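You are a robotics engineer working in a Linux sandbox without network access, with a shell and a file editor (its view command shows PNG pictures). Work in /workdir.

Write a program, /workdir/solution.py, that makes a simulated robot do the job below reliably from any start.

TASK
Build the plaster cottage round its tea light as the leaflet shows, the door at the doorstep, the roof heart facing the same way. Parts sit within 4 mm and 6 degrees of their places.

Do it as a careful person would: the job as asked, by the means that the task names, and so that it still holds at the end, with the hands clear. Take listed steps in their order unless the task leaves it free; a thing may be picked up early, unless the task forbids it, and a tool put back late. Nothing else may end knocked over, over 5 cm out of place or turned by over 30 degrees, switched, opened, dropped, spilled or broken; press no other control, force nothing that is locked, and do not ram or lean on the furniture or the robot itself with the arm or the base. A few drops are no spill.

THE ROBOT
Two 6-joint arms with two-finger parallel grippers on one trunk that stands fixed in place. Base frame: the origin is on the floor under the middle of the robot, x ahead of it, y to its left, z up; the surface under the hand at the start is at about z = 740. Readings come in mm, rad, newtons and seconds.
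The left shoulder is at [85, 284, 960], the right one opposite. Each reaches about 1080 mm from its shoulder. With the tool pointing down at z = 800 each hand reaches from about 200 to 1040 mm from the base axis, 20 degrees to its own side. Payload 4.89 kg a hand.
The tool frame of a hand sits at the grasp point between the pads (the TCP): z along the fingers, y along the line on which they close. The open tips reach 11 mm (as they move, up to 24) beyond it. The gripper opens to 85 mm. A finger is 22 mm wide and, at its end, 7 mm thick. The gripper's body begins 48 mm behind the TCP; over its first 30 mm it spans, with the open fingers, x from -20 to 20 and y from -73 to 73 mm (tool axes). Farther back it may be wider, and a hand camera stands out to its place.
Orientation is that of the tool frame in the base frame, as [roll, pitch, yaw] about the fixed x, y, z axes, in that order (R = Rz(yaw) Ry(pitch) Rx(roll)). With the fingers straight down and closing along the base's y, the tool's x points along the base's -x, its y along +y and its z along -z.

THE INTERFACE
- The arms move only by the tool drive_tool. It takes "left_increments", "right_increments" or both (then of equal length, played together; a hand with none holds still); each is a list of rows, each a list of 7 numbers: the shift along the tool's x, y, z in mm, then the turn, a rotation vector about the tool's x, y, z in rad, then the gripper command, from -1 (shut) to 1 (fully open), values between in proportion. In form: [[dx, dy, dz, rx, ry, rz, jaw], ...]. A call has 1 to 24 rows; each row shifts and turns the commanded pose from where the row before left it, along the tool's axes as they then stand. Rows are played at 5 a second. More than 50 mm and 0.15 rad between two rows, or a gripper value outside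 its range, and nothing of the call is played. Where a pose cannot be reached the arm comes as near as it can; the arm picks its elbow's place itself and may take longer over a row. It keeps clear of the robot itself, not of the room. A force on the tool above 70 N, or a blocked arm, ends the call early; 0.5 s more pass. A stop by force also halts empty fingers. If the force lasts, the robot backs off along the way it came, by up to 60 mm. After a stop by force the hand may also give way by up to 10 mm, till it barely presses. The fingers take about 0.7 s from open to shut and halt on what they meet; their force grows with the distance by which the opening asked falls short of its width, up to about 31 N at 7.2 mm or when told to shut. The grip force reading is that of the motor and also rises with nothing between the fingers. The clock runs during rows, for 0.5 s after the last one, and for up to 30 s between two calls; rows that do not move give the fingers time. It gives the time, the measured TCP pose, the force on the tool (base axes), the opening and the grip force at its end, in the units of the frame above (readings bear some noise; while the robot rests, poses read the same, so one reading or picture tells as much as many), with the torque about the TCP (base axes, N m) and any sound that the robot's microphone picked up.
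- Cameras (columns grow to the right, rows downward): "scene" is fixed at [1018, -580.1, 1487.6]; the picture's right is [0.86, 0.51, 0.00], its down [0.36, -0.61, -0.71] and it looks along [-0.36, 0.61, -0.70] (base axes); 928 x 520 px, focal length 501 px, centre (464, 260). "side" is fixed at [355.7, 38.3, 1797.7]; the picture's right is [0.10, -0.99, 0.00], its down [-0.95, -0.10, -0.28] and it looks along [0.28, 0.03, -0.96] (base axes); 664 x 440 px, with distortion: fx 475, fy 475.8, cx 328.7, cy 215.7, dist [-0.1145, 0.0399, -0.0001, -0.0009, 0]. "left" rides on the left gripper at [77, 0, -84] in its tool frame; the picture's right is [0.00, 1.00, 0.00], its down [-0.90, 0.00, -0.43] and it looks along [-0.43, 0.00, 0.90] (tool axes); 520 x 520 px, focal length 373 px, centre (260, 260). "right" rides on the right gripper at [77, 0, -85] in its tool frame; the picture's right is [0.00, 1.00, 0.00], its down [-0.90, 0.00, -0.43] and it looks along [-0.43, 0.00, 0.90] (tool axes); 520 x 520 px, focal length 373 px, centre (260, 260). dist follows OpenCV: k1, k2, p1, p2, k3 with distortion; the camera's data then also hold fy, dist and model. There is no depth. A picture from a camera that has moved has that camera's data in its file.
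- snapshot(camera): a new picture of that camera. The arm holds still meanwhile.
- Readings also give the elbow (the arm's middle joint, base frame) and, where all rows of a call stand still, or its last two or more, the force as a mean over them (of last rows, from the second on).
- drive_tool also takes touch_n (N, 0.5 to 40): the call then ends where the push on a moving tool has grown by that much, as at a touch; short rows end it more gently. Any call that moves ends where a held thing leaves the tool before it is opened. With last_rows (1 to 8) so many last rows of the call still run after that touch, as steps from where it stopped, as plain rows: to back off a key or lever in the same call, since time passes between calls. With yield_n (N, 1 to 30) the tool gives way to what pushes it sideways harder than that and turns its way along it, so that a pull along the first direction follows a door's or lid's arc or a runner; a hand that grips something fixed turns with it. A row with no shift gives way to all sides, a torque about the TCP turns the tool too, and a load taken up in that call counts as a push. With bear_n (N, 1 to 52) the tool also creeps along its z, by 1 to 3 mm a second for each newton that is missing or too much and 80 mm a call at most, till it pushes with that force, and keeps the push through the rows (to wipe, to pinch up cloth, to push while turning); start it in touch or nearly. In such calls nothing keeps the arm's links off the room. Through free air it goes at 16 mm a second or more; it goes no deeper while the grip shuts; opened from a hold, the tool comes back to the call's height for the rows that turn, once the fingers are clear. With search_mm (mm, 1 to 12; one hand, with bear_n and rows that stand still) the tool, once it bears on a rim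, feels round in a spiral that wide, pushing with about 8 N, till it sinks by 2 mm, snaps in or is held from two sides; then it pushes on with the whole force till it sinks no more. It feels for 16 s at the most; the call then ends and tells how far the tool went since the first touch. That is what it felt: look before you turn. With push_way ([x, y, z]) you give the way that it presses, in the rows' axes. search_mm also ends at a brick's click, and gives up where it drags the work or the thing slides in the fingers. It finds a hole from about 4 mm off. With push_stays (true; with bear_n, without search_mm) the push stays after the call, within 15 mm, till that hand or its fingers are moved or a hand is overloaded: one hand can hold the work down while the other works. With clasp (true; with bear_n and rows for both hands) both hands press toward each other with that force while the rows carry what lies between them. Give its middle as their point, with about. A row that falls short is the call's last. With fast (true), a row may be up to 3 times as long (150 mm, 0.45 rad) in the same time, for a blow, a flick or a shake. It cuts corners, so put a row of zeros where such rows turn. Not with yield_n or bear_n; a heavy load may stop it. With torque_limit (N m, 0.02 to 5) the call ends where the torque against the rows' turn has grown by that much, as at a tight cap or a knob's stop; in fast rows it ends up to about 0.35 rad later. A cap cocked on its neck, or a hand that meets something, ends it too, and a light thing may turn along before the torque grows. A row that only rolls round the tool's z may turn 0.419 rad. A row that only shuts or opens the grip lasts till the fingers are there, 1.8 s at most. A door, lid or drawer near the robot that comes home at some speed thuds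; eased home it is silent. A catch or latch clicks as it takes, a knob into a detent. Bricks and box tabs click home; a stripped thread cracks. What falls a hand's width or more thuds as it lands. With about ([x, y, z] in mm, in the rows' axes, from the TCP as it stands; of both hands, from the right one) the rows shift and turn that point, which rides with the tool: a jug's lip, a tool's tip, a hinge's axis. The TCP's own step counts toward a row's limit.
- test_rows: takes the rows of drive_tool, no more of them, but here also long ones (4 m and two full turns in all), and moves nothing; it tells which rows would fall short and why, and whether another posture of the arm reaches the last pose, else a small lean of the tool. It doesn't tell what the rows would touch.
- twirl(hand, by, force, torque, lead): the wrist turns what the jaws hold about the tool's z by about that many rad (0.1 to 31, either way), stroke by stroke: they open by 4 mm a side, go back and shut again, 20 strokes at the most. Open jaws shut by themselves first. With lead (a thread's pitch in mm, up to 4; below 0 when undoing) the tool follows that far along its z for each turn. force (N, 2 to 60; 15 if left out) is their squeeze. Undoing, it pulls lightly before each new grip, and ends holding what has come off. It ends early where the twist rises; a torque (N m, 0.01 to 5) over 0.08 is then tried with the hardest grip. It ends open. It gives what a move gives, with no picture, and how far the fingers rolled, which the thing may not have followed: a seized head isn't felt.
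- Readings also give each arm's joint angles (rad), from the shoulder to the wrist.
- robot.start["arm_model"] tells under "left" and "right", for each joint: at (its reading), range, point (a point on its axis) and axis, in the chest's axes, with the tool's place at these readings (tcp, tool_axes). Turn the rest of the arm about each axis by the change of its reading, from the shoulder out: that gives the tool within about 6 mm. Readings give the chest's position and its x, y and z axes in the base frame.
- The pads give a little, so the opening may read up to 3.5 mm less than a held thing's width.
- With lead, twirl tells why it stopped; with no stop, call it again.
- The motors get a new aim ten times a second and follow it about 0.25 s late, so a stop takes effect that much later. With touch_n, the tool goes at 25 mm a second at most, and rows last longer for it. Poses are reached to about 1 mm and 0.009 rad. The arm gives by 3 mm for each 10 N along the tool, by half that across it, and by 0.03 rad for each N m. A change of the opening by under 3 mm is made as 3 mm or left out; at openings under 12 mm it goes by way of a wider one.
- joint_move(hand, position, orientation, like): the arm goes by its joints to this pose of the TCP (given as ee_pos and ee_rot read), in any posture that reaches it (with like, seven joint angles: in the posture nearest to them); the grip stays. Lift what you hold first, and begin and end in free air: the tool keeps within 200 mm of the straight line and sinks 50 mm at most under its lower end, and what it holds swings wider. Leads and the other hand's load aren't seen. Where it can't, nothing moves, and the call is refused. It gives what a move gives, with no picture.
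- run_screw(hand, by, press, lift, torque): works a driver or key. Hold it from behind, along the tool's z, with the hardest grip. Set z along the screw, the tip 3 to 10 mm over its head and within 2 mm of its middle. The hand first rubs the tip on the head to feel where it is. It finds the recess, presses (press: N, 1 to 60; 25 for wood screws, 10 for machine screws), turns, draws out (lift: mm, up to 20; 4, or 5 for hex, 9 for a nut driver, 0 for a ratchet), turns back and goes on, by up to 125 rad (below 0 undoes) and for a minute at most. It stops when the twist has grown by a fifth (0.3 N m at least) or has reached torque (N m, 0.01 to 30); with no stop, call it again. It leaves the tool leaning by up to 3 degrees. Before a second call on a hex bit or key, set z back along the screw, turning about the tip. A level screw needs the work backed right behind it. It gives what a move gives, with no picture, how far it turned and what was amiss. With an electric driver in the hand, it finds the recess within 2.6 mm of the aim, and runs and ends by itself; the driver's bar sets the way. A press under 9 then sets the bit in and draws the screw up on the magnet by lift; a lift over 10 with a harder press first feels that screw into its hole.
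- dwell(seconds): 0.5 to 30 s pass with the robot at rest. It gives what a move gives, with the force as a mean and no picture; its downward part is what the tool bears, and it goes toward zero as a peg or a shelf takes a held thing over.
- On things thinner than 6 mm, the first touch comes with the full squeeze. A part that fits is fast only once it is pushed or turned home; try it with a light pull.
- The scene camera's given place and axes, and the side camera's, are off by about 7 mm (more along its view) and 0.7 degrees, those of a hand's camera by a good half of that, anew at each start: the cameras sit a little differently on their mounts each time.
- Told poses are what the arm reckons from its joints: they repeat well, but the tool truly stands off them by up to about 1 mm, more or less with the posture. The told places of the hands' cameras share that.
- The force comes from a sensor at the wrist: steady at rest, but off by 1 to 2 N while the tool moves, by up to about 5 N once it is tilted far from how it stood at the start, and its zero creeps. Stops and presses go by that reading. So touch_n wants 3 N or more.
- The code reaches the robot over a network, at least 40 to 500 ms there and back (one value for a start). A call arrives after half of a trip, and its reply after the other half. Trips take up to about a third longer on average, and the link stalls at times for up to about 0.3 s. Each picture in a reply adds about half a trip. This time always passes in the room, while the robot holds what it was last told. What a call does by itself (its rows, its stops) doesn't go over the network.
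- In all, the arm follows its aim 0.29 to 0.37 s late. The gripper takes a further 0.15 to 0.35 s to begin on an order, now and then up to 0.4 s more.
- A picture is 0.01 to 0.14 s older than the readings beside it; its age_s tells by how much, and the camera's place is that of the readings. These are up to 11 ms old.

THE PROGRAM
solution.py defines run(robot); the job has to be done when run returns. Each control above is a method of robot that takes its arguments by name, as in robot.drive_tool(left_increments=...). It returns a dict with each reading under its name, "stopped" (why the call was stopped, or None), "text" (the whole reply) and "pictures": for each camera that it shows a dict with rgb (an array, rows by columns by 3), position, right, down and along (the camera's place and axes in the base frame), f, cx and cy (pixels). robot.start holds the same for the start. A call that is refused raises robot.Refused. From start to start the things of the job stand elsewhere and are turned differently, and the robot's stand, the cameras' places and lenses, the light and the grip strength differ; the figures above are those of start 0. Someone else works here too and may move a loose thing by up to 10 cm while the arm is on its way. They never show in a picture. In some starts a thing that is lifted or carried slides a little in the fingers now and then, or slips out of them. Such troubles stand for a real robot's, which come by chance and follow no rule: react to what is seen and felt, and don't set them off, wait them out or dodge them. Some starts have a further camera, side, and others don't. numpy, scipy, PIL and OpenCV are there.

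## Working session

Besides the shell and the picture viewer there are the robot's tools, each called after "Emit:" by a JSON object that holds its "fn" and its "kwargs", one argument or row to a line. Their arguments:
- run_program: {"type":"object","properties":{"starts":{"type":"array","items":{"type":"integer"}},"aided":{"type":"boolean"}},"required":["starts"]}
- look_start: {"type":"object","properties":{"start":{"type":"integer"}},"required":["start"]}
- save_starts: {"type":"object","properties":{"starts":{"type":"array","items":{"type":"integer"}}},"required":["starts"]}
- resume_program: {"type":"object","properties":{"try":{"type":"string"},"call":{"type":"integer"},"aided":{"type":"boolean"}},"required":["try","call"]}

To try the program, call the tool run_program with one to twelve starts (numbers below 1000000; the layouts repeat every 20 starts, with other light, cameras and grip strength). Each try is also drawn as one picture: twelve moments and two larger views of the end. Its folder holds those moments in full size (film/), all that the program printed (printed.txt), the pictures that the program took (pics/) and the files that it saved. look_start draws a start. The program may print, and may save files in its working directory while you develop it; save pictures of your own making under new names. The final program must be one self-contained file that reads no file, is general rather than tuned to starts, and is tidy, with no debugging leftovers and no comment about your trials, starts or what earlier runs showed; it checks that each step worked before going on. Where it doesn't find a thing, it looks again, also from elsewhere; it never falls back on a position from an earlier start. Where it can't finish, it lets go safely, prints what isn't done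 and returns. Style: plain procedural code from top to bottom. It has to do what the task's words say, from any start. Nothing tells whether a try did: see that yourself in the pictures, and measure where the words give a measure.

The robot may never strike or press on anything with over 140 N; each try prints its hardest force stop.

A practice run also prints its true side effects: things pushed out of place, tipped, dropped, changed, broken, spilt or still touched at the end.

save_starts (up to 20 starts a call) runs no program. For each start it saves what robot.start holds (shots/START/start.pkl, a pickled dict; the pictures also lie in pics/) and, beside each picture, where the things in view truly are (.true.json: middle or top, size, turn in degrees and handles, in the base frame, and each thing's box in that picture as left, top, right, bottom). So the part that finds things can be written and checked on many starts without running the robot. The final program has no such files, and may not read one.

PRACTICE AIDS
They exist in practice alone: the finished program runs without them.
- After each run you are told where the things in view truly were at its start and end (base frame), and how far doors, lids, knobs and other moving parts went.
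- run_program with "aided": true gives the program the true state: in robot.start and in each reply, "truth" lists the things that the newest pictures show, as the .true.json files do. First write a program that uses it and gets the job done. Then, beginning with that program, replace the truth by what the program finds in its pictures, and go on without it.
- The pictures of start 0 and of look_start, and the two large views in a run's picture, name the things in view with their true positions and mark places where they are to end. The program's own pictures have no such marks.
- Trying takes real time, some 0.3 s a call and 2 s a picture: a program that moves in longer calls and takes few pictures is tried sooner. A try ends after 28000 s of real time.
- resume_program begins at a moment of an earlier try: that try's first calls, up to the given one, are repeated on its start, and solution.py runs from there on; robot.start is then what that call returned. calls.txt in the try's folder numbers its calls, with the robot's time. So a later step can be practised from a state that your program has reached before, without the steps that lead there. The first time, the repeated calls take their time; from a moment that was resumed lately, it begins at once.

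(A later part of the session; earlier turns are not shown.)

Emit:
{"fn": "run_program", "kwargs": {
  "starts": [120,121,122,123,124,125,126,127,128,129]
}}

```text
start 120: the program ran to its end; ended at 994 s after 413 calls; force stops 0; side effects: none; picture: runs/032_start120/film.png
truly, at the start (base frame, mm): cottage base middle [834.0, 24.0, 752.0], turned 2.0 degrees; battery tea light middle [884.0, -121.0, 759.0], turned -161.0 degrees; cottage heart wall middle [788.0, 371.0, 810.0], turned -91.0 degrees; cottage door wall middle [787.0, 239.0, 810.0], turned -91.0 degrees; cottage side wall middle [718.0, 372.0, 780.0], turned -91.0 degrees; cottage side wall middle [717.0, 240.0, 780.0], turned -91.0 degrees; cottage roof slab middle [576.0, 33.0, 754.0], turned -171.0 degrees; cottage roof slab middle [634.0, -122.0, 754.0], turned 98.0 degrees; cottage ridge beam middle [707.0, -200.0, 746.0], turned -104.0 degrees; cottage chimney middle [737.0, -273.0, 756.0], turned -17.0 degrees; cottage roof heart middle [994.0, -234.0, 764.0], turned 175.0 degrees; pink mould half middle [669.0, -417.0, 750.0], turned -87.0 degrees; wall rack middle [752.0, 306.0, 749.0], turned -91.0 degrees; blue mould half middle [769.0, -417.0, 749.0], turned -87.0 degrees
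truly, at the end (base frame, mm): cottage base middle [834.0, 24.0, 752.0], turned 2.0 degrees; battery tea light middle [834.0, 24.0, 771.0], turned -143.0 degrees; cottage heart wall middle [832.0, 68.0, 814.0], turned -178.0 degrees; cottage door wall middle [835.0, -21.0, 814.0], turned 2.0 degrees; cottage side wall middle [874.0, 25.0, 784.0], turned 93.0 degrees; cottage roof slab middle [799.0, 23.0, 838.0], turned -178.0 degrees; cottage roof slab middle [868.0, 25.0, 838.0], turned 2.0 degrees; cottage ridge beam middle [833.0, 24.0, 858.0], turned 3.0 degrees; cottage chimney middle [831.0, 69.0, 880.0], turned 10.0 degrees; cottage roof heart middle [835.0, -21.0, 888.0], turned -178.0 degrees
The cottage is built.

start 121: the program ran to its end; ended at 1040 s after 427 calls; force stops 0; side effects: none; picture: runs/032_start121/film.png
truly, at the start (base frame, mm): cottage base middle [706.0, 56.0, 752.0], turned -80.0 degrees; battery tea light middle [844.0, -92.0, 759.0], turned 114.0 degrees; cottage heart wall middle [715.0, 384.0, 810.0], turned -115.0 degrees; cottage door wall middle [659.0, 264.0, 810.0], turned -115.0 degrees; cottage side wall middle [652.0, 413.0, 780.0], turned -115.0 degrees; cottage side wall middle [596.0, 294.0, 780.0], turned -115.0 degrees; cottage roof slab middle [676.0, -71.0, 754.0], turned -92.0 degrees; cottage roof slab middle [528.0, -179.0, 754.0], turned 109.0 degrees; cottage ridge beam middle [692.0, -220.0, 746.0], turned -98.0 degrees; cottage chimney middle [556.0, 4.0, 756.0], turned 8.0 degrees; cottage roof heart middle [850.0, -174.0, 764.0], turned -95.0 degrees; pink mould half middle [619.0, -417.0, 750.0], turned -87.0 degrees; blue mould half middle [719.0, -417.0, 749.0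], turned -87.0 degrees; wall rack middle [655.0, 339.0, 749.0], turned -115.0 degrees
truly, at the end (base frame, mm): cottage base middle [706.0, 56.0, 752.0], turned -80.0 degrees; battery tea light middle [706.0, 55.0, 771.0], turned 125.0 degrees; cottage heart wall middle [751.0, 64.0, 814.0], turned 100.0 degrees; cottage door wall middle [661.0, 48.0, 814.0], turned 100.0 degrees; cottage side wall middle [699.0, 95.0, 784.0], turned -170.0 degrees; cottage side wall middle [713.0, 16.0, 784.0], turned -170.0 degrees; cottage roof slab middle [713.0, 23.0, 838.0], turned -80.0 degrees; cottage roof slab middle [700.0, 90.0, 838.0], turned 100.0 degrees; cottage ridge beam middle [706.0, 56.0, 858.0], turned -80.0 degrees; cottage chimney middle [751.0, 64.0, 880.0], turned 17.0 degrees; cottage roof heart middle [661.0, 48.0, 888.0], turned -79.0 degrees; pink mould half middle [619.0, -417.0, 750.0], turned -87.0 degrees
The cottage is built.

start 122: the program ran to its end; ended at 816 s after 360 calls; force stops 0; side effects: none; picture: runs/032_start122/film.png
truly, at the start (base frame, mm): cottage base middle [623.0, 54.0, 752.0], turned -93.0 degrees; battery tea light middle [804.0, -1.0, 759.0], turned 8.0 degrees; cottage heart wall middle [717.0, 372.0, 810.0], turned -81.0 degrees; cottage door wall middle [738.0, 242.0, 810.0], turned -81.0 degrees; cottage side wall middle [648.0, 360.0, 780.0], turned -81.0 degrees; cottage side wall middle [669.0, 230.0, 780.0], turned -81.0 degrees; cottage roof slab middle [777.0, -80.0, 754.0], turned 99.0 degrees; cottage roof slab middle [832.0, -296.0, 754.0], turned -110.0 degrees; cottage ridge beam middle [615.0, -103.0, 746.0], turned 53.0 degrees; cottage chimney middle [665.0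, -264.0, 756.0], turned 150.0 degrees; cottage roof heart middle [725.0, -204.0, 764.0], turned 39.0 degrees; blue mould half middle [719.0, -417.0, 749.0], turned -87.0 degrees; pink mould half middle [619.0, -417.0, 750.0], turned -87.0 degrees; wall rack middle [693.0, 301.0, 749.0], turned -81.0 degrees; cottage leaflet middle [973.0, 75.0, 873.0], turned -90.0 degrees
truly, at the end (base frame, mm): cottage base middle [623.0, 54.0, 752.0], turned -93.0 degrees; battery tea light middle [623.0, 54.0, 771.0], turned 5.0 degrees; cottage heart wall middle [669.0, 53.0, 814.0], turned 87.0 degrees; cottage door wall middle [579.0, 57.0, 814.0], turned -93.0 degrees; cottage side wall middle [626.0, 94.0, 784.0], turned -3.0 degrees; cottage side wall middle [622.0, 14.0, 784.0], turned -3.0 degrees; cottage roof slab middle [625.0, 89.0, 838.0], turned 87.0 degrees; cottage roof slab middle [622.0, 21.0, 838.0], turned -93.0 degrees; cottage ridge beam middle [624.0, 55.0, 858.0], turned 88.0 degrees; cottage chimney middle [669.0, 53.0, 880.0], turned 178.0 degrees; cottage roof heart middle [579.0, 57.0, 888.0], turned 87.0 degrees; pink mould half middle [619.0, -417.0, 750.0], turned -87.0 degrees
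The cottage is built.

start 123: the program ran to its end; ended at 845 s after 367 calls; force stops 0; side effects: none; picture: runs/032_start123/film.png
truly, at the start (base frame, mm): cottage base middle [659.0, 43.0, 752.0], turned -86.0 degrees; battery tea light middle [797.0, 47.0, 759.0], turned -176.0 degrees; cottage heart wall middle [675.0, 390.0, 810.0], turned -106.0 degrees; cottage door wall middle [639.0, 263.0, 810.0], turned -106.0 degrees; cottage side wall middle [607.0, 408.0, 780.0], turned -106.0 degrees; cottage side wall middle [572.0, 281.0, 780.0], turned -106.0 degrees; cottage roof slab middle [596.0, -81.0, 754.0], turned -96.0 degrees; cottage roof slab middle [665.0, -212.0, 754.0], turned 96.0 degrees; cottage ridge beam middle [789.0, -138.0, 746.0], turned -29.0 degrees; cottage chimney middle [487.0, -244.0, 756.0], turned 111.0 degrees; cottage roof heart middle [799.0, -294.0, 764.0], turned -36.0 degrees; wall rack middle [623.0, 336.0, 749.0], turned -106.0 degrees; pink mould half middle [619.0, -417.0, 750.0], turned -87.0 degrees; blue mould half middle [719.0, -417.0, 749.0], turned -87.0 degrees
truly, at the end (base frame, mm): cottage base middle [659.0, 43.0, 752.0], turned -86.0 degrees; battery tea light middle [659.0, 43.0, 771.0], turned 173.0 degrees; cottage heart wall middle [704.0, 46.0, 814.0], turned 94.0 degrees; cottage door wall middle [614.0, 40.0, 814.0], turned 94.0 degrees; cottage side wall middle [657.0, 84.0, 784.0], turned -176.0 degrees; cottage side wall middle [662.0, 3.0, 784.0], turned -176.0 degrees; cottage roof slab middle [662.0, 9.0, 838.0], turned -86.0 degrees; cottage roof slab middle [657.0, 77.0, 838.0], turned 94.0 degrees; cottage ridge beam middle [660.0, 43.0, 858.0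], turned -86.0 degrees; cottage chimney middle [703.0, 46.0, 880.0], turned 145.0 degrees; cottage roof heart middle [615.0, 40.0, 888.0], turned 94.0 degrees; pink mould half middle [619.0, -417.0, 750.0], turned -87.0 degrees; wall rack middle [623.0, 336.0, 749.0], turned -106.0 degrees
The cottage is built.

start 124: the program ran to its end; ended at 850 s after 376 calls; force stops 0; side effects: none; picture: runs/032_start124/film.png
truly, at the start (base frame, mm): cottage base middle [663.0, 58.0, 752.0], turned 122.0 degrees; battery tea light middle [774.0, -187.0, 759.0], turned -163.0 degrees; cottage heart wall middle [671.0, 366.0, 810.0], turned -117.0 degrees; cottage door wall middle [611.0, 249.0, 810.0], turned -117.0 degrees; cottage side wall middle [609.0, 398.0, 780.0], turned -117.0 degrees; cottage side wall middle [548.0, 281.0, 780.0], turned -117.0 degrees; cottage roof slab middle [508.0, -264.0, 754.0], turned 103.0 degrees; cottage roof slab middle [696.0, -89.0, 754.0], turned 93.0 degrees; cottage ridge beam middle [888.0, -254.0, 746.0], turned -59.0 degrees; cottage chimney middle [626.0, -186.0, 756.0], turned -157.0 degrees; cottage roof heart middle [699.0, -264.0, 764.0], turned 47.0 degrees; wall rack middle [610.0, 324.0, 749.0], turned -117.0 degrees; pink mould half middle [619.0, -417.0, 750.0], turned -87.0 degrees; blue mould half middle [719.0, -417.0, 749.0], turned -87.0 degrees
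truly, at the end (base frame, mm): cottage base middle [663.0, 58.0, 752.0], turned 122.0 degrees; cottage heart wall middle [625.0, 34.0, 814.0], turned 122.0 degrees; cottage door wall middle [701.0, 83.0, 814.0], turned 123.0 degrees; cottage side wall middle [685.0, 26.0, 784.0], turned -148.0 degrees; cottage side wall middle [642.0, 92.0, 784.0], turned -148.0 degrees; cottage roof slab middle [681.0, 30.0, 838.0], turned -58.0 degrees; cottage roof slab middle [644.0, 87.0, 838.0], turned 123.0 degrees; cottage ridge beam middle [663.0, 58.0, 858.0], turned -57.0 degrees; cottage chimney middle [625.0, 35.0, 880.0], turned -140.0 degrees; cottage roof heart middle [701.0, 83.0, 888.0], turned -58.0 degrees; pink mould half middle [619.0, -417.0, 750.0], turned -87.0 degrees; wall rack middle [610.0, 324.0, 749.0], turned -117.0 degrees
The cottage is built.

start 125: the program ran to its end; ended at 1247 s after 468 calls; force stops 0; side effects: none; picture: runs/032_start125/film.png
truly, at the start (base frame, mm): cottage base middle [719.0, 97.0, 752.0], turned -90.0 degrees; battery tea light middle [865.0, 120.0, 759.0], turned -168.0 degrees; cottage heart wall middle [695.0, 396.0, 810.0], turned -83.0 degrees; cottage door wall middle [712.0, 266.0, 810.0], turned -83.0 degrees; cottage side wall middle [626.0, 387.0, 780.0], turned -83.0 degrees; cottage side wall middle [643.0, 257.0, 780.0], turned -83.0 degrees; cottage roof slab middle [806.0, -36.0, 754.0], turned -101.0 degrees; cottage roof slab middle [605.0, -125.0, 754.0], turned -95.0 degrees; cottage ridge beam middle [730.0, -161.0, 746.0], turned 21.0 degrees; cottage chimney middle [717.0, -257.0, 756.0], turned 80.0 degrees; cottage roof heart middle [869.0, -112.0, 764.0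], turned 158.0 degrees; wall rack middle [669.0, 327.0, 749.0], turned -83.0 degrees; pink mould half middle [669.0, -367.0, 750.0], turned -87.0 degrees; blue mould half middle [769.0, -367.0, 749.0], turned -87.0 degrees
truly, at the end (base frame, mm): cottage base middle [719.0, 98.0, 752.0], turned -90.0 degrees; battery tea light middle [719.0, 98.0, 771.0], turned -168.0 degrees; cottage heart wall middle [764.0, 97.0, 814.0], turned 90.0 degrees; cottage door wall middle [674.0, 98.0, 814.0], turned -90.0 degrees; cottage side wall middle [719.0, 57.0, 784.0], turned 180.0 degrees; cottage side wall middle [719.0, 138.0, 784.0], turned 0.0 degrees; cottage roof slab middle [719.0, 131.0, 838.0], turned 90.0 degrees; cottage roof slab middle [719.0, 63.0, 838.0], turned -90.0 degrees; cottage ridge beam middle [720.0, 97.0, 858.0], turned 90.0 degrees; cottage chimney middle [764.0, 97.0, 880.0], turned 109.0 degrees; cottage roof heart middle [675.0, 97.0, 888.0], turned -90.0 degrees
The cottage is built.

start 126: the program ran to its end; ended at 891 s after 393 calls; force stops 0; side effects: none; picture: runs/032_start126/film.png
truly, at the start (base frame, mm): cottage base middle [769.0, 147.0, 752.0], turned -90.0 degrees; battery tea light middle [902.0, 106.0, 759.0], turned -145.0 degrees; cottage heart wall middle [775.0, 461.0, 810.0], turned -83.0 degrees; cottage door wall middle [791.0, 330.0, 810.0], turned -83.0 degrees; cottage side wall middle [705.0, 453.0, 780.0], turned -83.0 degrees; cottage side wall middle [722.0, 322.0, 780.0], turned -83.0 degrees; cottage roof slab middle [800.0, -45.0, 754.0], turned -77.0 degrees; cottage roof slab middle [962.0, -154.0, 754.0], turned -9.0 degrees; cottage ridge beam middle [669.0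, -148.0, 746.0], turned -171.0 degrees; cottage chimney middle [638.0, 101.0, 756.0], turned 103.0 degrees; cottage roof heart middle [1010.0, -23.0, 764.0], turned 178.0 degrees; pink mould half middle [719.0, -317.0, 750.0], turned -87.0 degrees; blue mould half middle [819.0, -317.0, 749.0], turned -87.0 degrees; wall rack middle [748.0, 392.0, 749.0], turned -83.0 degrees
truly, at the end (base frame, mm): cottage base middle [769.0, 147.0, 752.0], turned -90.0 degrees; battery tea light middle [769.0, 147.0, 771.0], turned -144.0 degrees; cottage heart wall middle [814.0, 147.0, 814.0], turned 90.0 degrees; cottage door wall middle [724.0, 147.0, 814.0], turned -90.0 degrees; cottage side wall middle [769.0, 108.0, 784.0], turned -180.0 degrees; cottage side wall middle [768.0, 188.0, 784.0], turned 0.0 degrees; cottage roof slab middle [769.0, 113.0, 838.0], turned -90.0 degrees; cottage roof slab middle [770.0, 181.0, 838.0], turned 90.0 degrees; cottage ridge beam middle [770.0, 147.0, 858.0], turned -90.0 degrees; cottage chimney middle [815.0, 147.0, 880.0], turned 101.0 degrees; cottage roof heart middle [724.0, 148.0, 888.0], turned -90.0 degrees
The cottage is built.

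start 127: the program ran to its end; ended at 849 s after 363 calls; force stops 0; side effects: none; picture: runs/032_start127/film.png
truly, at the start (base frame, mm): cottage base middle [542.0, 93.0, 752.0], turned -90.0 degrees; battery tea light middle [896.0, -160.0, 759.0], turned -161.0 degrees; cottage heart wall middle [636.0, 389.0, 810.0], turned -80.0 degrees; cottage door wall middle [658.0, 259.0, 810.0], turned -80.0 degrees; cottage side wall middle [567.0, 377.0, 780.0], turned -80.0 degrees; cottage side wall middle [589.0, 247.0, 780.0], turned -80.0 degrees; cottage roof slab middle [526.0, -85.0, 754.0], turned 8.0 degrees; cottage roof slab middle [711.0, -49.0, 754.0], turned -8.0 degrees; cottage ridge beam middle [664.0, -213.0, 746.0], turned -101.0 degrees; cottage chimney middle [668.0, 101.0, 756.0], turned 178.0 degrees; cottage roof heart middle [721.0, -146.0, 764.0], turned -22.0 degrees; wall rack middle [612.0, 318.0, 749.0], turned -80.0 degrees; pink mould half middle [569.0, -367.0, 750.0], turned -87.0 degrees; blue mould half middle [669.0, -367.0, 749.0], turned -87.0 degrees
truly, at the end (base frame, mm): cottage base middle [542.0, 93.0, 752.0], turned -90.0 degrees; battery tea light middle [542.0, 93.0, 771.0], turned -147.0 degrees; cottage heart wall middle [587.0, 93.0, 814.0], turned 90.0 degrees; cottage door wall middle [497.0, 93.0, 814.0], turned -90.0 degrees; cottage side wall middle [541.0, 133.0, 784.0], turned 180.0 degrees; cottage side wall middle [542.0, 53.0, 784.0], turned 0.0 degrees; cottage roof slab middle [542.0, 127.0, 838.0], turned 90.0 degrees; cottage roof slab middle [542.0, 59.0, 838.0], turned -90.0 degrees; cottage ridge beam middle [542.0, 93.0, 858.0], turned -90.0 degrees; cottage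 chimney middle [587.0, 93.0, 880.0], turned -178.0 degrees; cottage roof heart middle [498.0, 94.0, 888.0], turned 90.0 degrees; pink mould half middle [569.0, -367.0, 750.0], turned -87.0 degrees; wall rack middle [612.0, 318.0, 749.0], turned -80.0 degrees
The cottage is built.

start 128: the program ran to its end; ended at 1307 s after 628 calls; force stops 0; side effects: none; picture: runs/032_start128/film.png
truly, at the start (base frame, mm): cottage base middle [626.0, 25.0, 752.0], turned 29.0 degrees; battery tea light middle [765.0, -44.0, 759.0], turned 14.0 degrees; cottage heart wall middle [625.0, 365.0, 810.0], turned -70.0 degrees; cottage door wall middle [670.0, 241.0, 810.0], turned -70.0 degrees; cottage side wall middle [559.0, 342.0, 780.0], turned -70.0 degrees; cottage side wall middle [604.0, 217.0, 780.0], turned -70.0 degrees; cottage roof slab middle [807.0, -153.0, 754.0], turned 97.0 degrees; cottage roof slab middle [638.0, -149.0, 754.0], turned 81.0 degrees; cottage ridge beam middle [657.0, -239.0, 746.0], turned -70.0 degrees; cottage chimney middle [897.0, -277.0, 756.0], turned -34.0 degrees; cottage roof heart middle [752.0, -264.0, 764.0], turned -100.0 degrees; wall rack middle [614.0, 291.0, 749.0], turned -70.0 degrees; pink mould half middle [619.0, -417.0, 750.0], turned -87.0 degrees; blue mould half middle [719.0, -417.0, 749.0], turned -87.0 degrees
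truly, at the end (base frame, mm): cottage base middle [626.0, 25.0, 752.0], turned 29.0 degrees; battery tea light middle [626.0, 25.0, 771.0], turned 29.0 degrees; cottage heart wall middle [604.0, 65.0, 814.0], turned -151.0 degrees; cottage door wall middle [649.0, -15.0, 814.0], turned 29.0 degrees; cottage side wall middle [592.0, 5.0, 784.0], turned -61.0 degrees; cottage side wall middle [661.0, 44.0, 784.0], turned -61.0 degrees; cottage roof slab middle [597.0, 9.0, 838.0], turned -151.0 degrees; cottage roof slab middle [656.0, 41.0, 838.0], turned 29.0 degrees; cottage ridge beam middle [627.0, 26.0, 858.0], turned -151.0 degrees; cottage chimney middle [605.0, 65.0, 880.0], turned -4.0 degrees; cottage roof heart middle [649.0, -14.0, 888.0], turned -150.0 degrees; pink mould half middle [619.0, -417.0, 750.0], turned -87.0 degrees; wall rack middle [614.0, 291.0, 749.0], turned -70.0 degrees
The cottage is built.

start 129: the program ran to its end; ended at 858 s after 366 calls; force stops 0; side effects: none; picture: runs/032_start129/film.png
truly, at the start (base frame, mm): cottage base middle [586.0, 12.0, 752.0], turned -146.0 degrees; battery tea light middle [765.0, -136.0, 759.0], turned 139.0 degrees; cottage heart wall middle [648.0, 388.0, 810.0], turned -80.0 degrees; cottage door wall middle [671.0, 258.0, 810.0], turned -80.0 degrees; cottage side wall middle [579.0, 376.0, 780.0], turned -80.0 degrees; cottage side wall middle [602.0, 246.0, 780.0], turned -80.0 degrees; cottage roof slab middle [784.0, 196.0, 754.0], turned 153.0 degrees; cottage roof slab middle [492.0, -172.0, 754.0], turned 68.0 degrees; cottage ridge beam middle [752.0, -231.0, 746.0], turned 106.0 degrees; cottage chimney middle [751.0, 84.0, 756.0], turned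 52.0 degrees; cottage roof heart middle [922.0, -292.0, 764.0], turned -157.0 degrees; wall rack middle [625.0, 317.0, 749.0], turned -80.0 degrees; pink mould half middle [619.0, -417.0, 750.0], turned -87.0 degrees; blue mould half middle [719.0, -417.0, 749.0], turned -87.0 degrees
truly, at the end (base frame, mm): cottage base middle [586.0, 12.0, 752.0], turned -146.0 degrees; battery tea light middle [587.0, 12.0, 771.0], turned 159.0 degrees; cottage heart wall middle [612.0, -25.0, 814.0], turned -145.0 degrees; cottage door wall middle [561.0, 49.0, 814.0], turned 34.0 degrees; cottage side wall middle [620.0, 35.0, 784.0], turned 125.0 degrees; cottage side wall middle [553.0, -11.0, 784.0], turned -55.0 degrees; cottage roof slab middle [559.0, -8.0, 838.0], turned -145.0 degrees; cottage roof slab middle [614.0, 31.0, 838.0], turned 35.0 degrees; cottage ridge beam middle [587.0, 12.0, 858.0], turned 34.0 degrees; cottage chimney middle [612.0, -25.0, 880.0], turned 42.0 degrees; cottage roof heart middle [561.0, 49.0, 888.0], turned -146.0 degrees; pink mould half middle [619.0, -417.0, 750.0], turned -87.0 degrees
The cottage is built.
```

```bash
cd /workdir; python3 dev/st.py 032 500; ls runs/032_start128
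```

```text
120  survey ds0.78/0.26|tl:.|dw:.|hw:.|fsw:2S[1,5,-0]..|ssw:..|frs:22.|srs:2S[-0,0,-2].|rb: survey ds0.88/0.36|rb:.|rh:2S[1,-0,-5].|c:. t=994.2
121  survey miss['chimney']ds0.81/0.3!not found chimney 0.64!!not found chimney 0.63!|tl:.|dw:.|hw:.|fsw:..|ssw:..|frs:2.|srs: survey ds0.92/0.12|srs:.|rb:.|rh:.|c:. t=1039.6
122  survey ds0.76/0.21|tl:.|dw:2.|hw:2.|fsw:2S[1,5,-0]..|ssw:2S[1,-1,0]..|frs:2S[0,2,2].|srs:.|rb:.|rh:.|c:. t=816.3
123  survey ds0.8/0.16|tl:.|dw:.|hw:.|fsw:..|ssw:2S[-1,0,0]..|frs:.|srs:.|rb:2.|rh:.|c:. t=844.9
124  survey ds0.89/0.26|tl:.|dw:.|hw:(6).|fsw:2..|ssw:2S[-0,4,1]..|frs:.|srs:2S[-0,2,-4]2S[-0,3,-8].|rb:.|rh:2S[-2,5,-0]2S[-3,7,0].|c:. t=850.2
125  survey ds0.87/0.28|tl:.|dw:2.|hw:2S[-0,2,2].|fsw:DROP survey ds0.92/0.08|fsw:P0.67 survey miss['side wall']ds0.94/0.09 found|fsw:..|ssw:S[-0,0,0]..|frs:.|srs:.|rb:.|rh:.|c:. t=1247.1
126  survey ds0.8/0.27|tl:.|dw:2S[0,3,2].|hw:.|fsw:2S[0,6,1]..|ssw:..|frs:.|srs:!rescue ('right', np.fl!2S[1,4,-1] downT22S[-0,1,1].|rb:2.|rh:2S[2,1,-1].|c:. t=890.7
127  survey ds0.82/0.23|tl:.|dw:.|hw:.|fsw:..|ssw:..|frs:2S[-1,3,-3].|srs:2S[0,4,-2].|rb:.|rh:.|c:. t=849.3
128  survey ds0.78/0.31|tl:.|dw:2S[1,4,3](8)S[1,4,3](7)S[1,4,3](8)2S[1,4,2].|hw:.|fsw:2..|ssw:DROP survey miss['side wall']ds0.84/0.08 found|ssw:2S[0,0,-0].(7)(7)(7)(7)(7)(7)(7)(7)(7)(6)(7)(7)(7)(6)!insert failed 9.9 [590!2S[0,7,-1] downT survey ds0.83/0.09|ssw:..|frs:.|srs:.|rb:.|rh:.|c:. t=1307.3
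129  survey ds0.71/0.21|tl:.|dw:.|hw:.|fsw:2..|ssw:..|frs:2S[1,1,-1].|srs:.|rb:.|rh:.|c:2. t=857.8
calls.txt
film
film.png
log.txt
pics
printed.txt
solution.py
state.pkl
views.pkl
```

View /workdir/runs/032_start128/film.png

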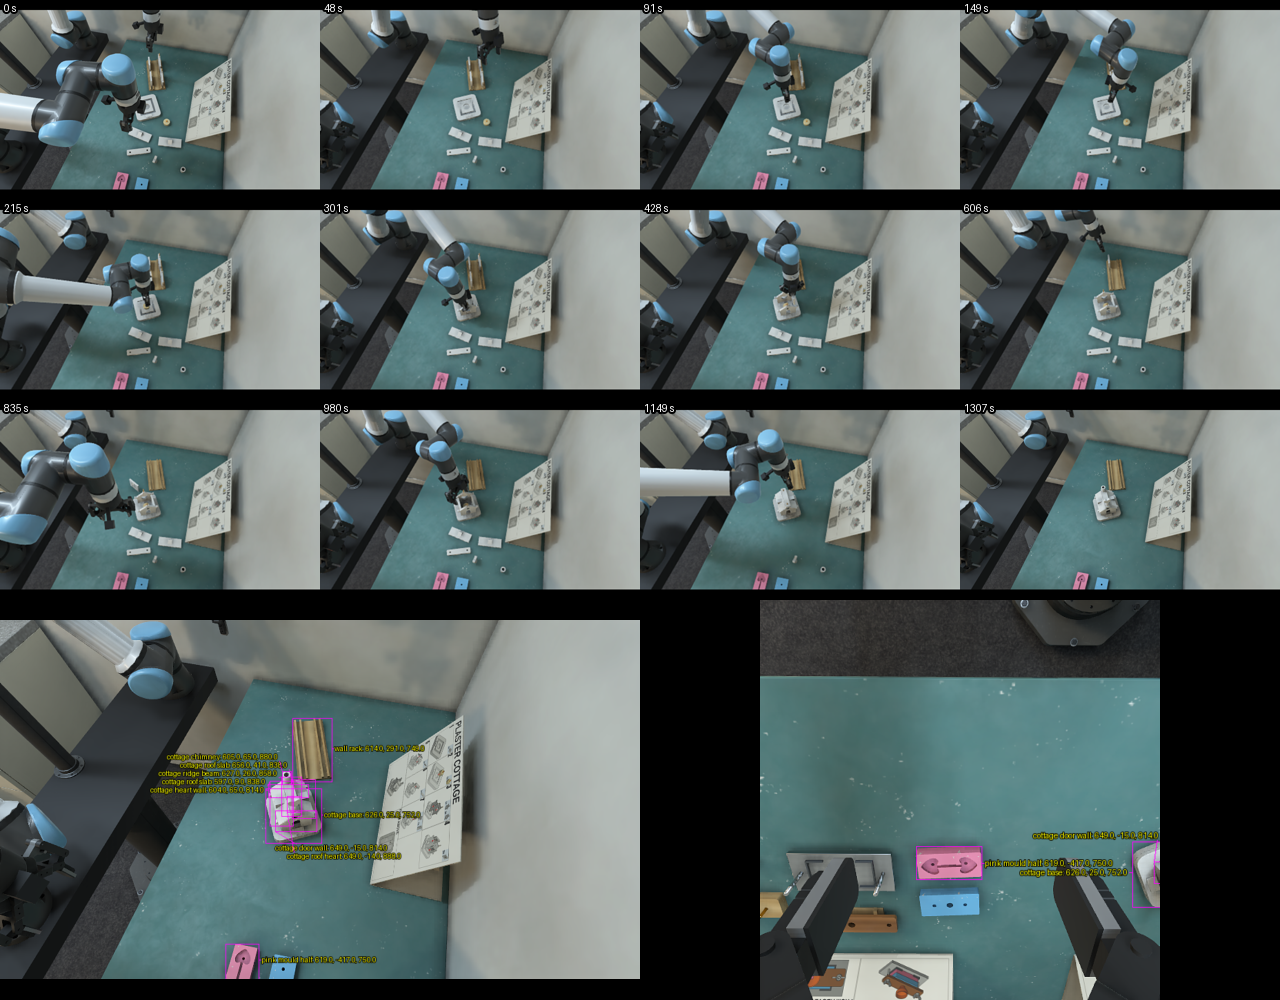

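```bash
cd /workdir; grep -v "^  view\|^steer" runs/032_start121/log.txt | sed -n 1,24p | cut -c1-420; echo; grep -n -v "^steer" runs/032_start121/log.txt | awk '/second roof slab/{c++} c==1' | head -8 | cut -c1-250;  echo; grep -v "^steer" runs/032_start128/log.txt | awk '/===== door wall/{p=1} /===== heart wall/{p=0} p' | cut -c1-220
```

```text
calibrate left 6 [ 2.25 -3.47  2.77  0.16 -0.29  0.72 -3.59 -2.97 -0.  ] 0.24
calibrate left 10 [ 0.7  -5.37  2.48 -0.09 -0.09  0.67 -0.02  0.48  0.2 ] 0.3
calibrate right 5 [-1.14 -4.7   4.73  0.25 -0.06 -0.23 -0.67 -0.79 -0.01] 0.24
calibrate right 9 [-1.49 -4.58  4.73  0.26 -0.03 -0.16  0.14  0.31  0.  ] 0.22
cottage 0.93 [ 0.26  0.01  0.59  0.    0.   -0.04] 740.59
stock [('base', 705.0, 56.0, 0.44), ('leaflet', 927.0, 176.0, 0.82), ('leaflet', 984.0, -622.0, 0.81), ('rack', 655.0, 339.0, 0.75), ('side wall', 652.0, 413.0, 0.97), ('door wall', 659.0, 264.0, 0.96), ('heart wall', 715.0, 383.0, 0.94), ('side wall', 595.0, 294.0, 0.93), ('light', 843.0, -92.0, 0.94), ('heart', 850.0, -173.0, 0.93), ('slab', 527.0, -179.0, 0.9), ('beam', 692.0, -219.0, 0.89), ('slab', 676.0, -71.0,
missing ['chimney']
cottage 0.93 [ 0.2   0.12 -0.62  0.    0.    0.05] 739.96
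doorstep 0.81 0.3
astray chimney [ 672. -555.  740.] 0.64 [ 620.48 -444.64  764.34] [ 0.04 -0.83 -0.56]
!! not found chimney 0.64
astray chimney [ 618. -552.  740.] 0.63 [ 619.95 -443.15  765.31] [-0.02 -0.83 -0.56]
!! not found chimney 0.63
===== tea light 239.1
pick light right 0.92 [ 0.57 -0.09  0.    0.    0.   -0.02] 0.69
gripped 37.2 17.8 [-0.1  0.2  2. ] [-0.    0.   32.51  0.   -0.    0.  ]
held 0.92  [-0.2   0.    0.09  0.    0.    0.  ] 37.2
cottage 0.99 [-0.45 -0.04  0.05  0.    0.    0.04] 740.01
held 0.96  [-0.49  0.07  0.09 -0.01  0.   -0.  ] 37.2
cottage 0.98 [-0.09  0.05 -0.04  0.    0.   -0.11] 739.97
stopped right stopped in row 5 (right hand): the force on the tool changed by as much as was asked; the commanded pose now lies on the row's line, as far along as the tool got [705.7  55.7 784.6] [ 0.2 -0.4  1.9]
lowered [0. 0.] 0.03 [ 0.2 -0.4  1.9] [ 0.08 -0.01  0.02] [ 0.42 -0.4   0.03  0.06  0.    0.21]
cottage 0.99 [0.1  0.05 0.25 0.   0.   0.01] 740.23
inspect tea light 0.84 [ 0.24 -0.27  0.    0.    0.   -0.05]

230:===== second roof slab 637.1
231:  view 80 left 653.8 call 266
232:pick slab left 0.89 [-0.18 -0.04  0.    0.    0.   -0.02] 2.92
236:  view 81 left 662.7 call 271
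237:gripped 19.2 0.0 [ 0.   0.8 -0.9] [   2.      0.     37.95   14.12   -0.   -179.45]
238:  view 82 right 681.0 call 278
239:  view 83 right 685.5 call 280
240:  view 84 right 690.0 call 282

===== door wall 232.4
  view 32 left 245.6 call 97
pick door wall left 0.99 [ 0.1  -0.33  0.    0.    0.   -0.04] 1.14
  view 33 left 252.7 call 101
gripped 9.9 17.1 [0.5 0.6 1.2] [-11.68   0.    85.62   0.    -9.     0.  ]
  view 34 left 259.7 call 104
  view 35 left 262.7 call 107
second look 0.88 0.95 0.95 [ 0.54 -0.07  4.56 -0.02  2.6  -0.04]
held 0.95 SLID [ 0.6  -0.07  3.91 -0.02  2.59 -0.04] 9.9
cottage 0.97 [ 0.17 -0.09 -0.21  0.    0.    0.02] 739.73
  view 36 left 269.6 call 109
held 0.99 SLID [ 0.57 -0.06  4.   -0.03  2.61 -0.05] 9.9
cottage 0.95 [0.21 0.22 0.1  0.   0.   0.02] 739.82
stopped left stopped in row 9 (left hand): the force on the tool changed by as much as was asked; the commanded pose now lies on the row's line, as far along as the tool got [639.2 -19.8 849.6] [0.3 0.3 0.3]
lowered [0. 0.] 8.16 [0.3 0.3 0.3] [-0.06  0.05 -0.01] [ 0.71  0.12  8.16 -0.06  0.33  0.33]
  view 37 left 283.3 call 121
held 0.99 SLID [ 0.57 -0.06  4.02 -0.04  2.62 -0.07] 9.9
cottage 0.96 [ 0.19 -0.09  0.05  0.    0.    0.  ] 739.87
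stopped left stopped in row 10 (left hand): the force on the tool changed by as much as was asked; the commanded pose now lies on the row's line, as far along as the tool got [638.4 -21.5 848.1] [0.9 0.  0.4]
lowered [0. 0.] 6.65 [0.9 0.  0.4] [-0.02  0.15  0.02] [-0.02 -0.36  6.65  0.34 -0.29 -0.21]
  view 38 left 290.5 call 127
held 0.94 SLID [ 0.53 -0.06  4.12 -0.05  2.52 -0.08] 9.9
cottage 0.95 [-0.13  0.38 -0.08  0.    0.   -0.06] 739.79
stopped left stopped in row 11 (left hand): the force on the tool changed by as much as was asked; the commanded pose now lies on the row's line, as far along as the tool got [639.8 -19.8 849.3] [0.7 0.  0.3]
lowered [0.9 0. ] 7.84 [0.7 0.  0.3] [-0.02  0.11  0.03] [ 1.62 -0.54  7.84 -0.04  0.05 -0.04]
  view 39 left 303.4 call 138
  view 40 left 306.1 call 141
second look 0.93 0.98 0.98 [ 0.11 -0.04 -0.08 -0.02 -0.98 -0.02]
held 0.93 SLID [ 0.53 -0.08  4.13 -0.06  2.28 -0.1 ] 9.9
cottage 0.95 [ 0.11 -0.27 -0.1   0.    0.    0.1 ] 739.69
stopped left stopped in row 6 (left hand): the force on the tool changed by as much as was asked; the commanded pose now lies on the row's line, as far along as the tool got [639.6 -20.9 842.2] [0.9 0.2 1.1]
lowered [-0.9  0. ] 0.76 [0.9 0.2 1.1] [-0.01  0.11  0.03] [-0.17 -0.58  0.76  0.27  0.44  0.28]
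  view 41 left 328.4 call 154
  view 42 left 336.5 call 157
  view 43 left 347.1 call 160
cottage 0.97 [-0.46 -0.34  0.74  0.    0.   -0.11] 740.43
inspect door wall 0.9 [0.2  0.16 0.   0.   0.   0.48]
built door wall 0.91 0.92 [ 0.07 -0.37  0.38 -0.19 -0.05 -0.08]
built light 0.91 0.92 [-0.13  0.14  0.21  0.26  0.18  0.05]
```

```bash
cd /workdir; grep -v "^steer" runs/032_start128/log.txt | awk '/===== second side/{c++} c==2' | head -60| cut -c1-200; cat dev/mv2.py
```

```text
===== second side wall 615.1
  view 84 left 630.7 call 282
pick side wall left 0.99 [ 0.3  -0.21 -0.   -0.    0.   -0.16] 0.51
  view 85 left 637.6 call 286
gripped 9.9 18.0 [ 0.9 -0.5 -0.1] [  -0.      0.     66.75   -0.     -0.   -180.  ]
  view 86 left 645.4 call 289
  view 87 left 648.4 call 292
second look 0.86 0.94 0.95 [ 0.52 -0.13 -0.03  0.01 -0.47  0.1 ]
held 0.95 SLID [ 0.22 -0.13  0.48  0.01 -0.39  0.1 ] 9.9
cottage 0.89 [-0.21 -0.02  0.17  0.    0.   -0.06] 740.77
  view 88 left 654.8 call 294
held 0.94 SLID [ 0.26 -0.16  0.41  0.02 -0.37  0.15] 9.9
cottage 0.85 [0.15 0.1  0.06 0.   0.   0.05] 740.83
lowered [0. 0.] 0.0 [ 0.6 -0.2 -0.9] [ 0.03  0.07 -0.01] [-0.32 -0.41 60.66  0.13 -0.15  0.  ]
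  view 89 left 665.7 call 298
cottage 0.84 [-0.08  0.16 -0.57  0.    0.    0.08] 740.27
stopped left stopped in row 11 (left hand): the force on the tool changed by as much as was asked; the commanded pose now lies on the row's line, as far along as the tool got [592.    4.5 826.1] [0.7 
lowered [0. 0.] 6.82 [0.7 0.3 0.4] [-0.08  0.05 -0.01] [-0.14  0.17  6.82 -0.29 -0.04  0.03]
  view 90 left 677.8 call 308
cottage 0.81 [0.28 0.01 0.22 0.   0.   0.05] 740.48
stopped left stopped in row 11 (left hand): the force on the tool changed by as much as was asked; the commanded pose now lies on the row's line, as far along as the tool got [592.4   4.7 826.1] [ 0.5
lowered [0. 0.] 6.6 [ 0.5 -0.1  0.1] [-0.04  0.03 -0.02] [-0.14  0.13  6.6  -0.17 -0.04 -0.13]
  view 91 left 688.6 call 317
cottage 0.8 [-0.33  0.07 -0.24  0.    0.   -0.08] 740.24
stopped left stopped in row 10 (left hand): the force on the tool changed by as much as was asked; the commanded pose now lies on the row's line, as far along as the tool got [592.9   5.  826.1] [ 0.5
lowered [0.9 0. ] 6.84 [ 0.5 -0.4 -0.4] [ 0.    0.08 -0.02] [-0.86 -0.65  6.84 -0.06  0.48  0.01]
  view 92 left 698.3 call 325
cottage 0.82 [ 0.02 -0.1   0.07  0.    0.    0.01] 740.31
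stopped left stopped in row 10 (left hand): the force on the tool changed by as much as was asked; the commanded pose now lies on the row's line, as far along as the tool got [592.2   6.  826. ] [1.3 
lowered [-0.9  0. ] 6.67 [1.3 0.3 0.3] [-0.09  0.17 -0.03] [ 0.53 -0.5   6.67 -0.06  0.42 -0.06]
  view 93 left 706.6 call 332
cottage 0.83 [ 0.16 -0.08 -0.18  0.    0.    0.03] 740.13
stopped left stopped in row 11 (left hand): the force on the tool changed by as much as was asked; the commanded pose now lies on the row's line, as far along as the tool got [593.6   5.7 826.1] [-0.5
lowered [0.  0.9] 6.95 [-0.5  0.   0.3] [-0.08  0.06 -0.06] [-0.11 -1.21  6.95  0.12  0.25  0.19]
  view 94 left 716.3 call 340
cottage 0.8 [-0.13  0.08  0.1   0.    0.   -0.02] 740.24
stopped left stopped in row 10 (left hand): the force on the tool changed by as much as was asked; the commanded pose now lies on the row's line, as far along as the tool got [591.3   4.5 825.8] [0.5 
lowered [ 0.  -0.9] 6.55 [0.5 0.3 0.4] [-0.04  0.   -0.02] [ 0.01  1.05  6.55 -0.06  0.13  0.16]
  view 95 left 722.3 call 345
cottage 0.78 [ 0.16  0.04 -0.08  0.    0.    0.07] 740.16
stopped left stopped in row 9 (left hand): the force on the tool changed by as much as was asked; the commanded pose now lies on the row's line, as far along as the tool got [594.    4.2 826.1] [-0.8 
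lowered [1. 1.] 6.93 [-0.8 -0.7  0.1] [ 0.01 -0.02 -0.02] [-1.17 -0.79  6.93  0.13 -0.21  0.09]
  view 96 left 729.2 call 351
cottage 0.81 [-0.07  0.11  0.18  0.    0.   -0.04] 740.34
stopped left stopped in row 11 (left hand): the force on the tool changed by as much as was asked; the commanded pose now lies on the row's line, as far along as the tool got [591.4   5.4 826. ] [0.7 
lowered [-1. -1.] 6.65 [0.7 0.6 0.3] [-0.07  0.04 -0.01] [ 1.08  0.96  6.65  0.24 -0.27  0.02]
  view 97 left 742.1 call 362
cottage 0.79 [ 0.04 -0.22 -0.29  0.    0.   -0.11] 740.05
stopped left stopped in row 11 (left hand): the force on the tool changed by as much as was asked; the commanded pose now lies on the row's line, as far along as the tool got [592.4   3.4 825.9] [ 0.8
lowered [ 1. -1.] 6.84 [ 0.8 -0.1  0.5] [ 0.03  0.06 -0.02] [-1.41  0.84  6.84  0.01  0.08  0.13]
  view 98 left 748.7 call 367
cottage 0.82 [0.2  0.17 0.17 0.   0.   0.08] 740.22
stopped left stopped in row 9 (left hand): the force on the tool changed by as much as was asked; the commanded pose now lies on the row's line, as far along as the tool got [593.    7.  825.7] [-0.4 
lowered [-1.  1.] 6.47 [-0.4 -1.2  0.2] [ 0.07  0.03 -0.02] [ 1.46 -1.1   6.47  0.13 -0.04  0.04]
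  view 99 left 755.9 call 373
cottage 0.77 [-0.02 -0.13  0.12  0.    0.   -0.05] 740.34
stopped left stopped in row 11 (left hand): the force on the tool changed by as much as was asked; the commanded pose now lies on the row's line, as far along as the tool got [593.8   2.7 826.7] [0.3 
lowered [1.8 0. ] 7.35 [0.3 0.2 0.2] [-0.05  0.    0.  ] [-2.45 -0.41  7.35 -0.46 -0.16  0.21]
  view 100 left 767.9 call 383
cottage 0.78 [-0.04  0.24 -0.16  0.    0.   -0.13] 740.19
"""mv2.py run:n run:n ... montage of views (plain) with optional overlay (suffix o)"""
import sys,pickle,glob,numpy as np,cv2
ims=[];cache={}
for a in sys.argv[1:]:
    r,ns=a.split(':')
    if r not in cache: cache[r]=pickle.load(open(sorted(glob.glob(f'/workdir/runs/*{r}'))[-1]+'/views.pkl','rb'))
    V,F=cache[r]
    for n in ns.split(','):
        o=n.endswith('o'); n=int(n.rstrip('o')); im=V[n]['image'].copy(); t=f'{r} v{n}'
        if o:
            for k,f in enumerate({f[1]:f for f in F if f[0]==n}.values()):
                for q in f[5]: cv2.circle(im,tuple(np.rint(q*8).astype(int)),5,[(255,0,0),(0,0,255),(255,160,0)][k%3],-1,cv2.LINE_AA,3)
                t+=f' {f[1]} {f[2]:.2f}'
        cv2.putText(im,t,(4,16),0,0.45,(255,255,0),1); ims.append(im)
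S=520; cols=min(len(ims),3)
W=np.zeros((S*((len(ims)+cols-1)//cols),S*cols,3),np.uint8)
for k,i in enumerate(ims): W[k//cols*S:k//cols*S+S,k%cols*S:k%cols*S+S]=i
cv2.imwrite('/workdir/dev/m.png',W[...,::-1])
```

```bash
cd /workdir; grep "^stock" runs/032_start121/log.txt | cut -c380-900; grep "^stock" runs/032_start121/log.txt | tail -1 | cut -c1-500; cat dev/tl.py; cd dev; python3 mv2.py 032_start121:0,1,3,5,6,7
```

```text
.0, -219.0, 0.89), ('slab', 676.0, -71.0, 0.88), ('mould', 719.0, -417.0, 0.94), ('mould', 619.0, -418.0, 0.94)]

stock [('base', 706.0, 56.0, 0.44), ('leaflet', 927.0, 175.0, 0.84), ('leaflet', 984.0, -623.0, 0.79), ('rack', 655.0, 339.0, 0.93), ('beam', 692.0, -220.0, 0.93), ('heart', 850.0, -173.0, 0.93), ('chimney', 556.0, 4.0, 0.88), ('slab', 580.0, -131.0, 0.88), ('mould', 619.0, -418.0, 0.97), ('mould', 719.0, -417.0, 0.95)]
import sys,pickle,numpy as np,cv2,time
sys.path.insert(0,'/workdir/dev')
import sol
from sol import *
np.set_printoptions(precision=2,suppress=True,linewidth=200)
def P(pos,rot):
    T=shift(*pos); T[:3,:3]=Rotation.from_euler('xyz',rot).as_matrix(); return T
def mkview(v):
    p=v['pic']; h=v['hand']; R=np.array([p['right'],p['down'],p['along']]).T
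    C=shift(*p['position']); C[:3,:3]=Rotation.from_matrix(R).as_matrix()
    if 'r' in v: tools={k:P(v['r'][k+'_ee_pos'],v['r'][k+'_ee_rot']) for k in HANDS}; w=v['r'][h+'_gripper_width']
    else: tools={h:P(v['pos'],v['rot'])}; w=v['width']
    return dict(hand=h,camera=C,f=p['f'],centre=np.array([p['cx']-.5,p['cy']-.5]),image=p['rgb'].astype(np.float32),tool=tools[h],tools=tools,width=w,tag=v['tag'])
def load(f): return [mkview(v) for v in pickle.load(open(f,'rb'))]
def usecal():
    C=pickle.load(open('/workdir/dev/cal3.pkl','rb'))
    for h in HANDS: MOUNT[h]=twist(np.r_[C[h][:3],np.degrees(C[h][3:6])])
def show(view,items,others=(),size=640,half=None,allpts=False):
    """items: list of (shape,pose)"""
    pts=[]
    for sh,T in items:
        idx,w=visible_edges(sh,T,view,[o for o in others if o[1] is not T])
        pts.append((project(view,apply(inverse(camera_pose(view))@T,sh['points'][idx])),w))
    if half==0 or not len(pts) or not len(pts[0][0]): c=np.array([260,260.]); half=260
    else:
        lo,hi=pts[0][0].min(0),pts[0][0].max(0); c=(lo+hi)/2; half=half or (hi-lo).max()/2+12
    s=size/2/half
    im=cv2.warpAffine(view['image'].astype(np.uint8),np.array([[s,0,size/2-c[0]*s],[0,s,size/2-c[1]*s]]),(size,size),flags=cv2.INTER_CUBIC)
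    for p,w in pts:
        for q,k in zip((p-c)*s+size/2,w): cv2.circle(im,tuple(np.rint(q*8).astype(int)),10,(255,0,0) if k==1 else (0,0,255),-1,cv2.LINE_AA,3)
    return im
def text(im,t): cv2.putText(im,t,(4,16),0,0.5,(255,255,0),1); return im
def save(ims,cols,f='/workdir/dev/m.png'):
    h=max(i.shape[0] for i in ims); w=max(i.shape[1] for i in ims)
    W=np.zeros((h*((len(ims)+cols-1)//cols),w*cols,3),np.uint8)
    for k,i in enumerate(ims): W[k//cols*h:k//cols*h+i.shape[0],k%cols*w:k%cols*w+i.shape[1]]=i
    cv2.imwrite(f,W[...,::-1])
def at(x,y,yaw,z=740): return shift(x,y,z)@turn('z',yaw)
import glob,json
def survey(s):
    f=glob.glob(f'/workdir/runs/00[67]_start{s}/views.pkl')[0]
    vs=pickle.load(open(f,'rb'))
    for v in vs: v['image']=v['image'].astype(np.float32)
    return vs
def truth(s):
    out=[]
    for f in sorted(glob.glob(f'/workdir/shots/{s}/pics/*.true.json')):
        for t in json.load(open(f))['things']:
            if not any(np.allclose(t['centre'],o['centre']) for o in out): out.append(t)
    return out
```

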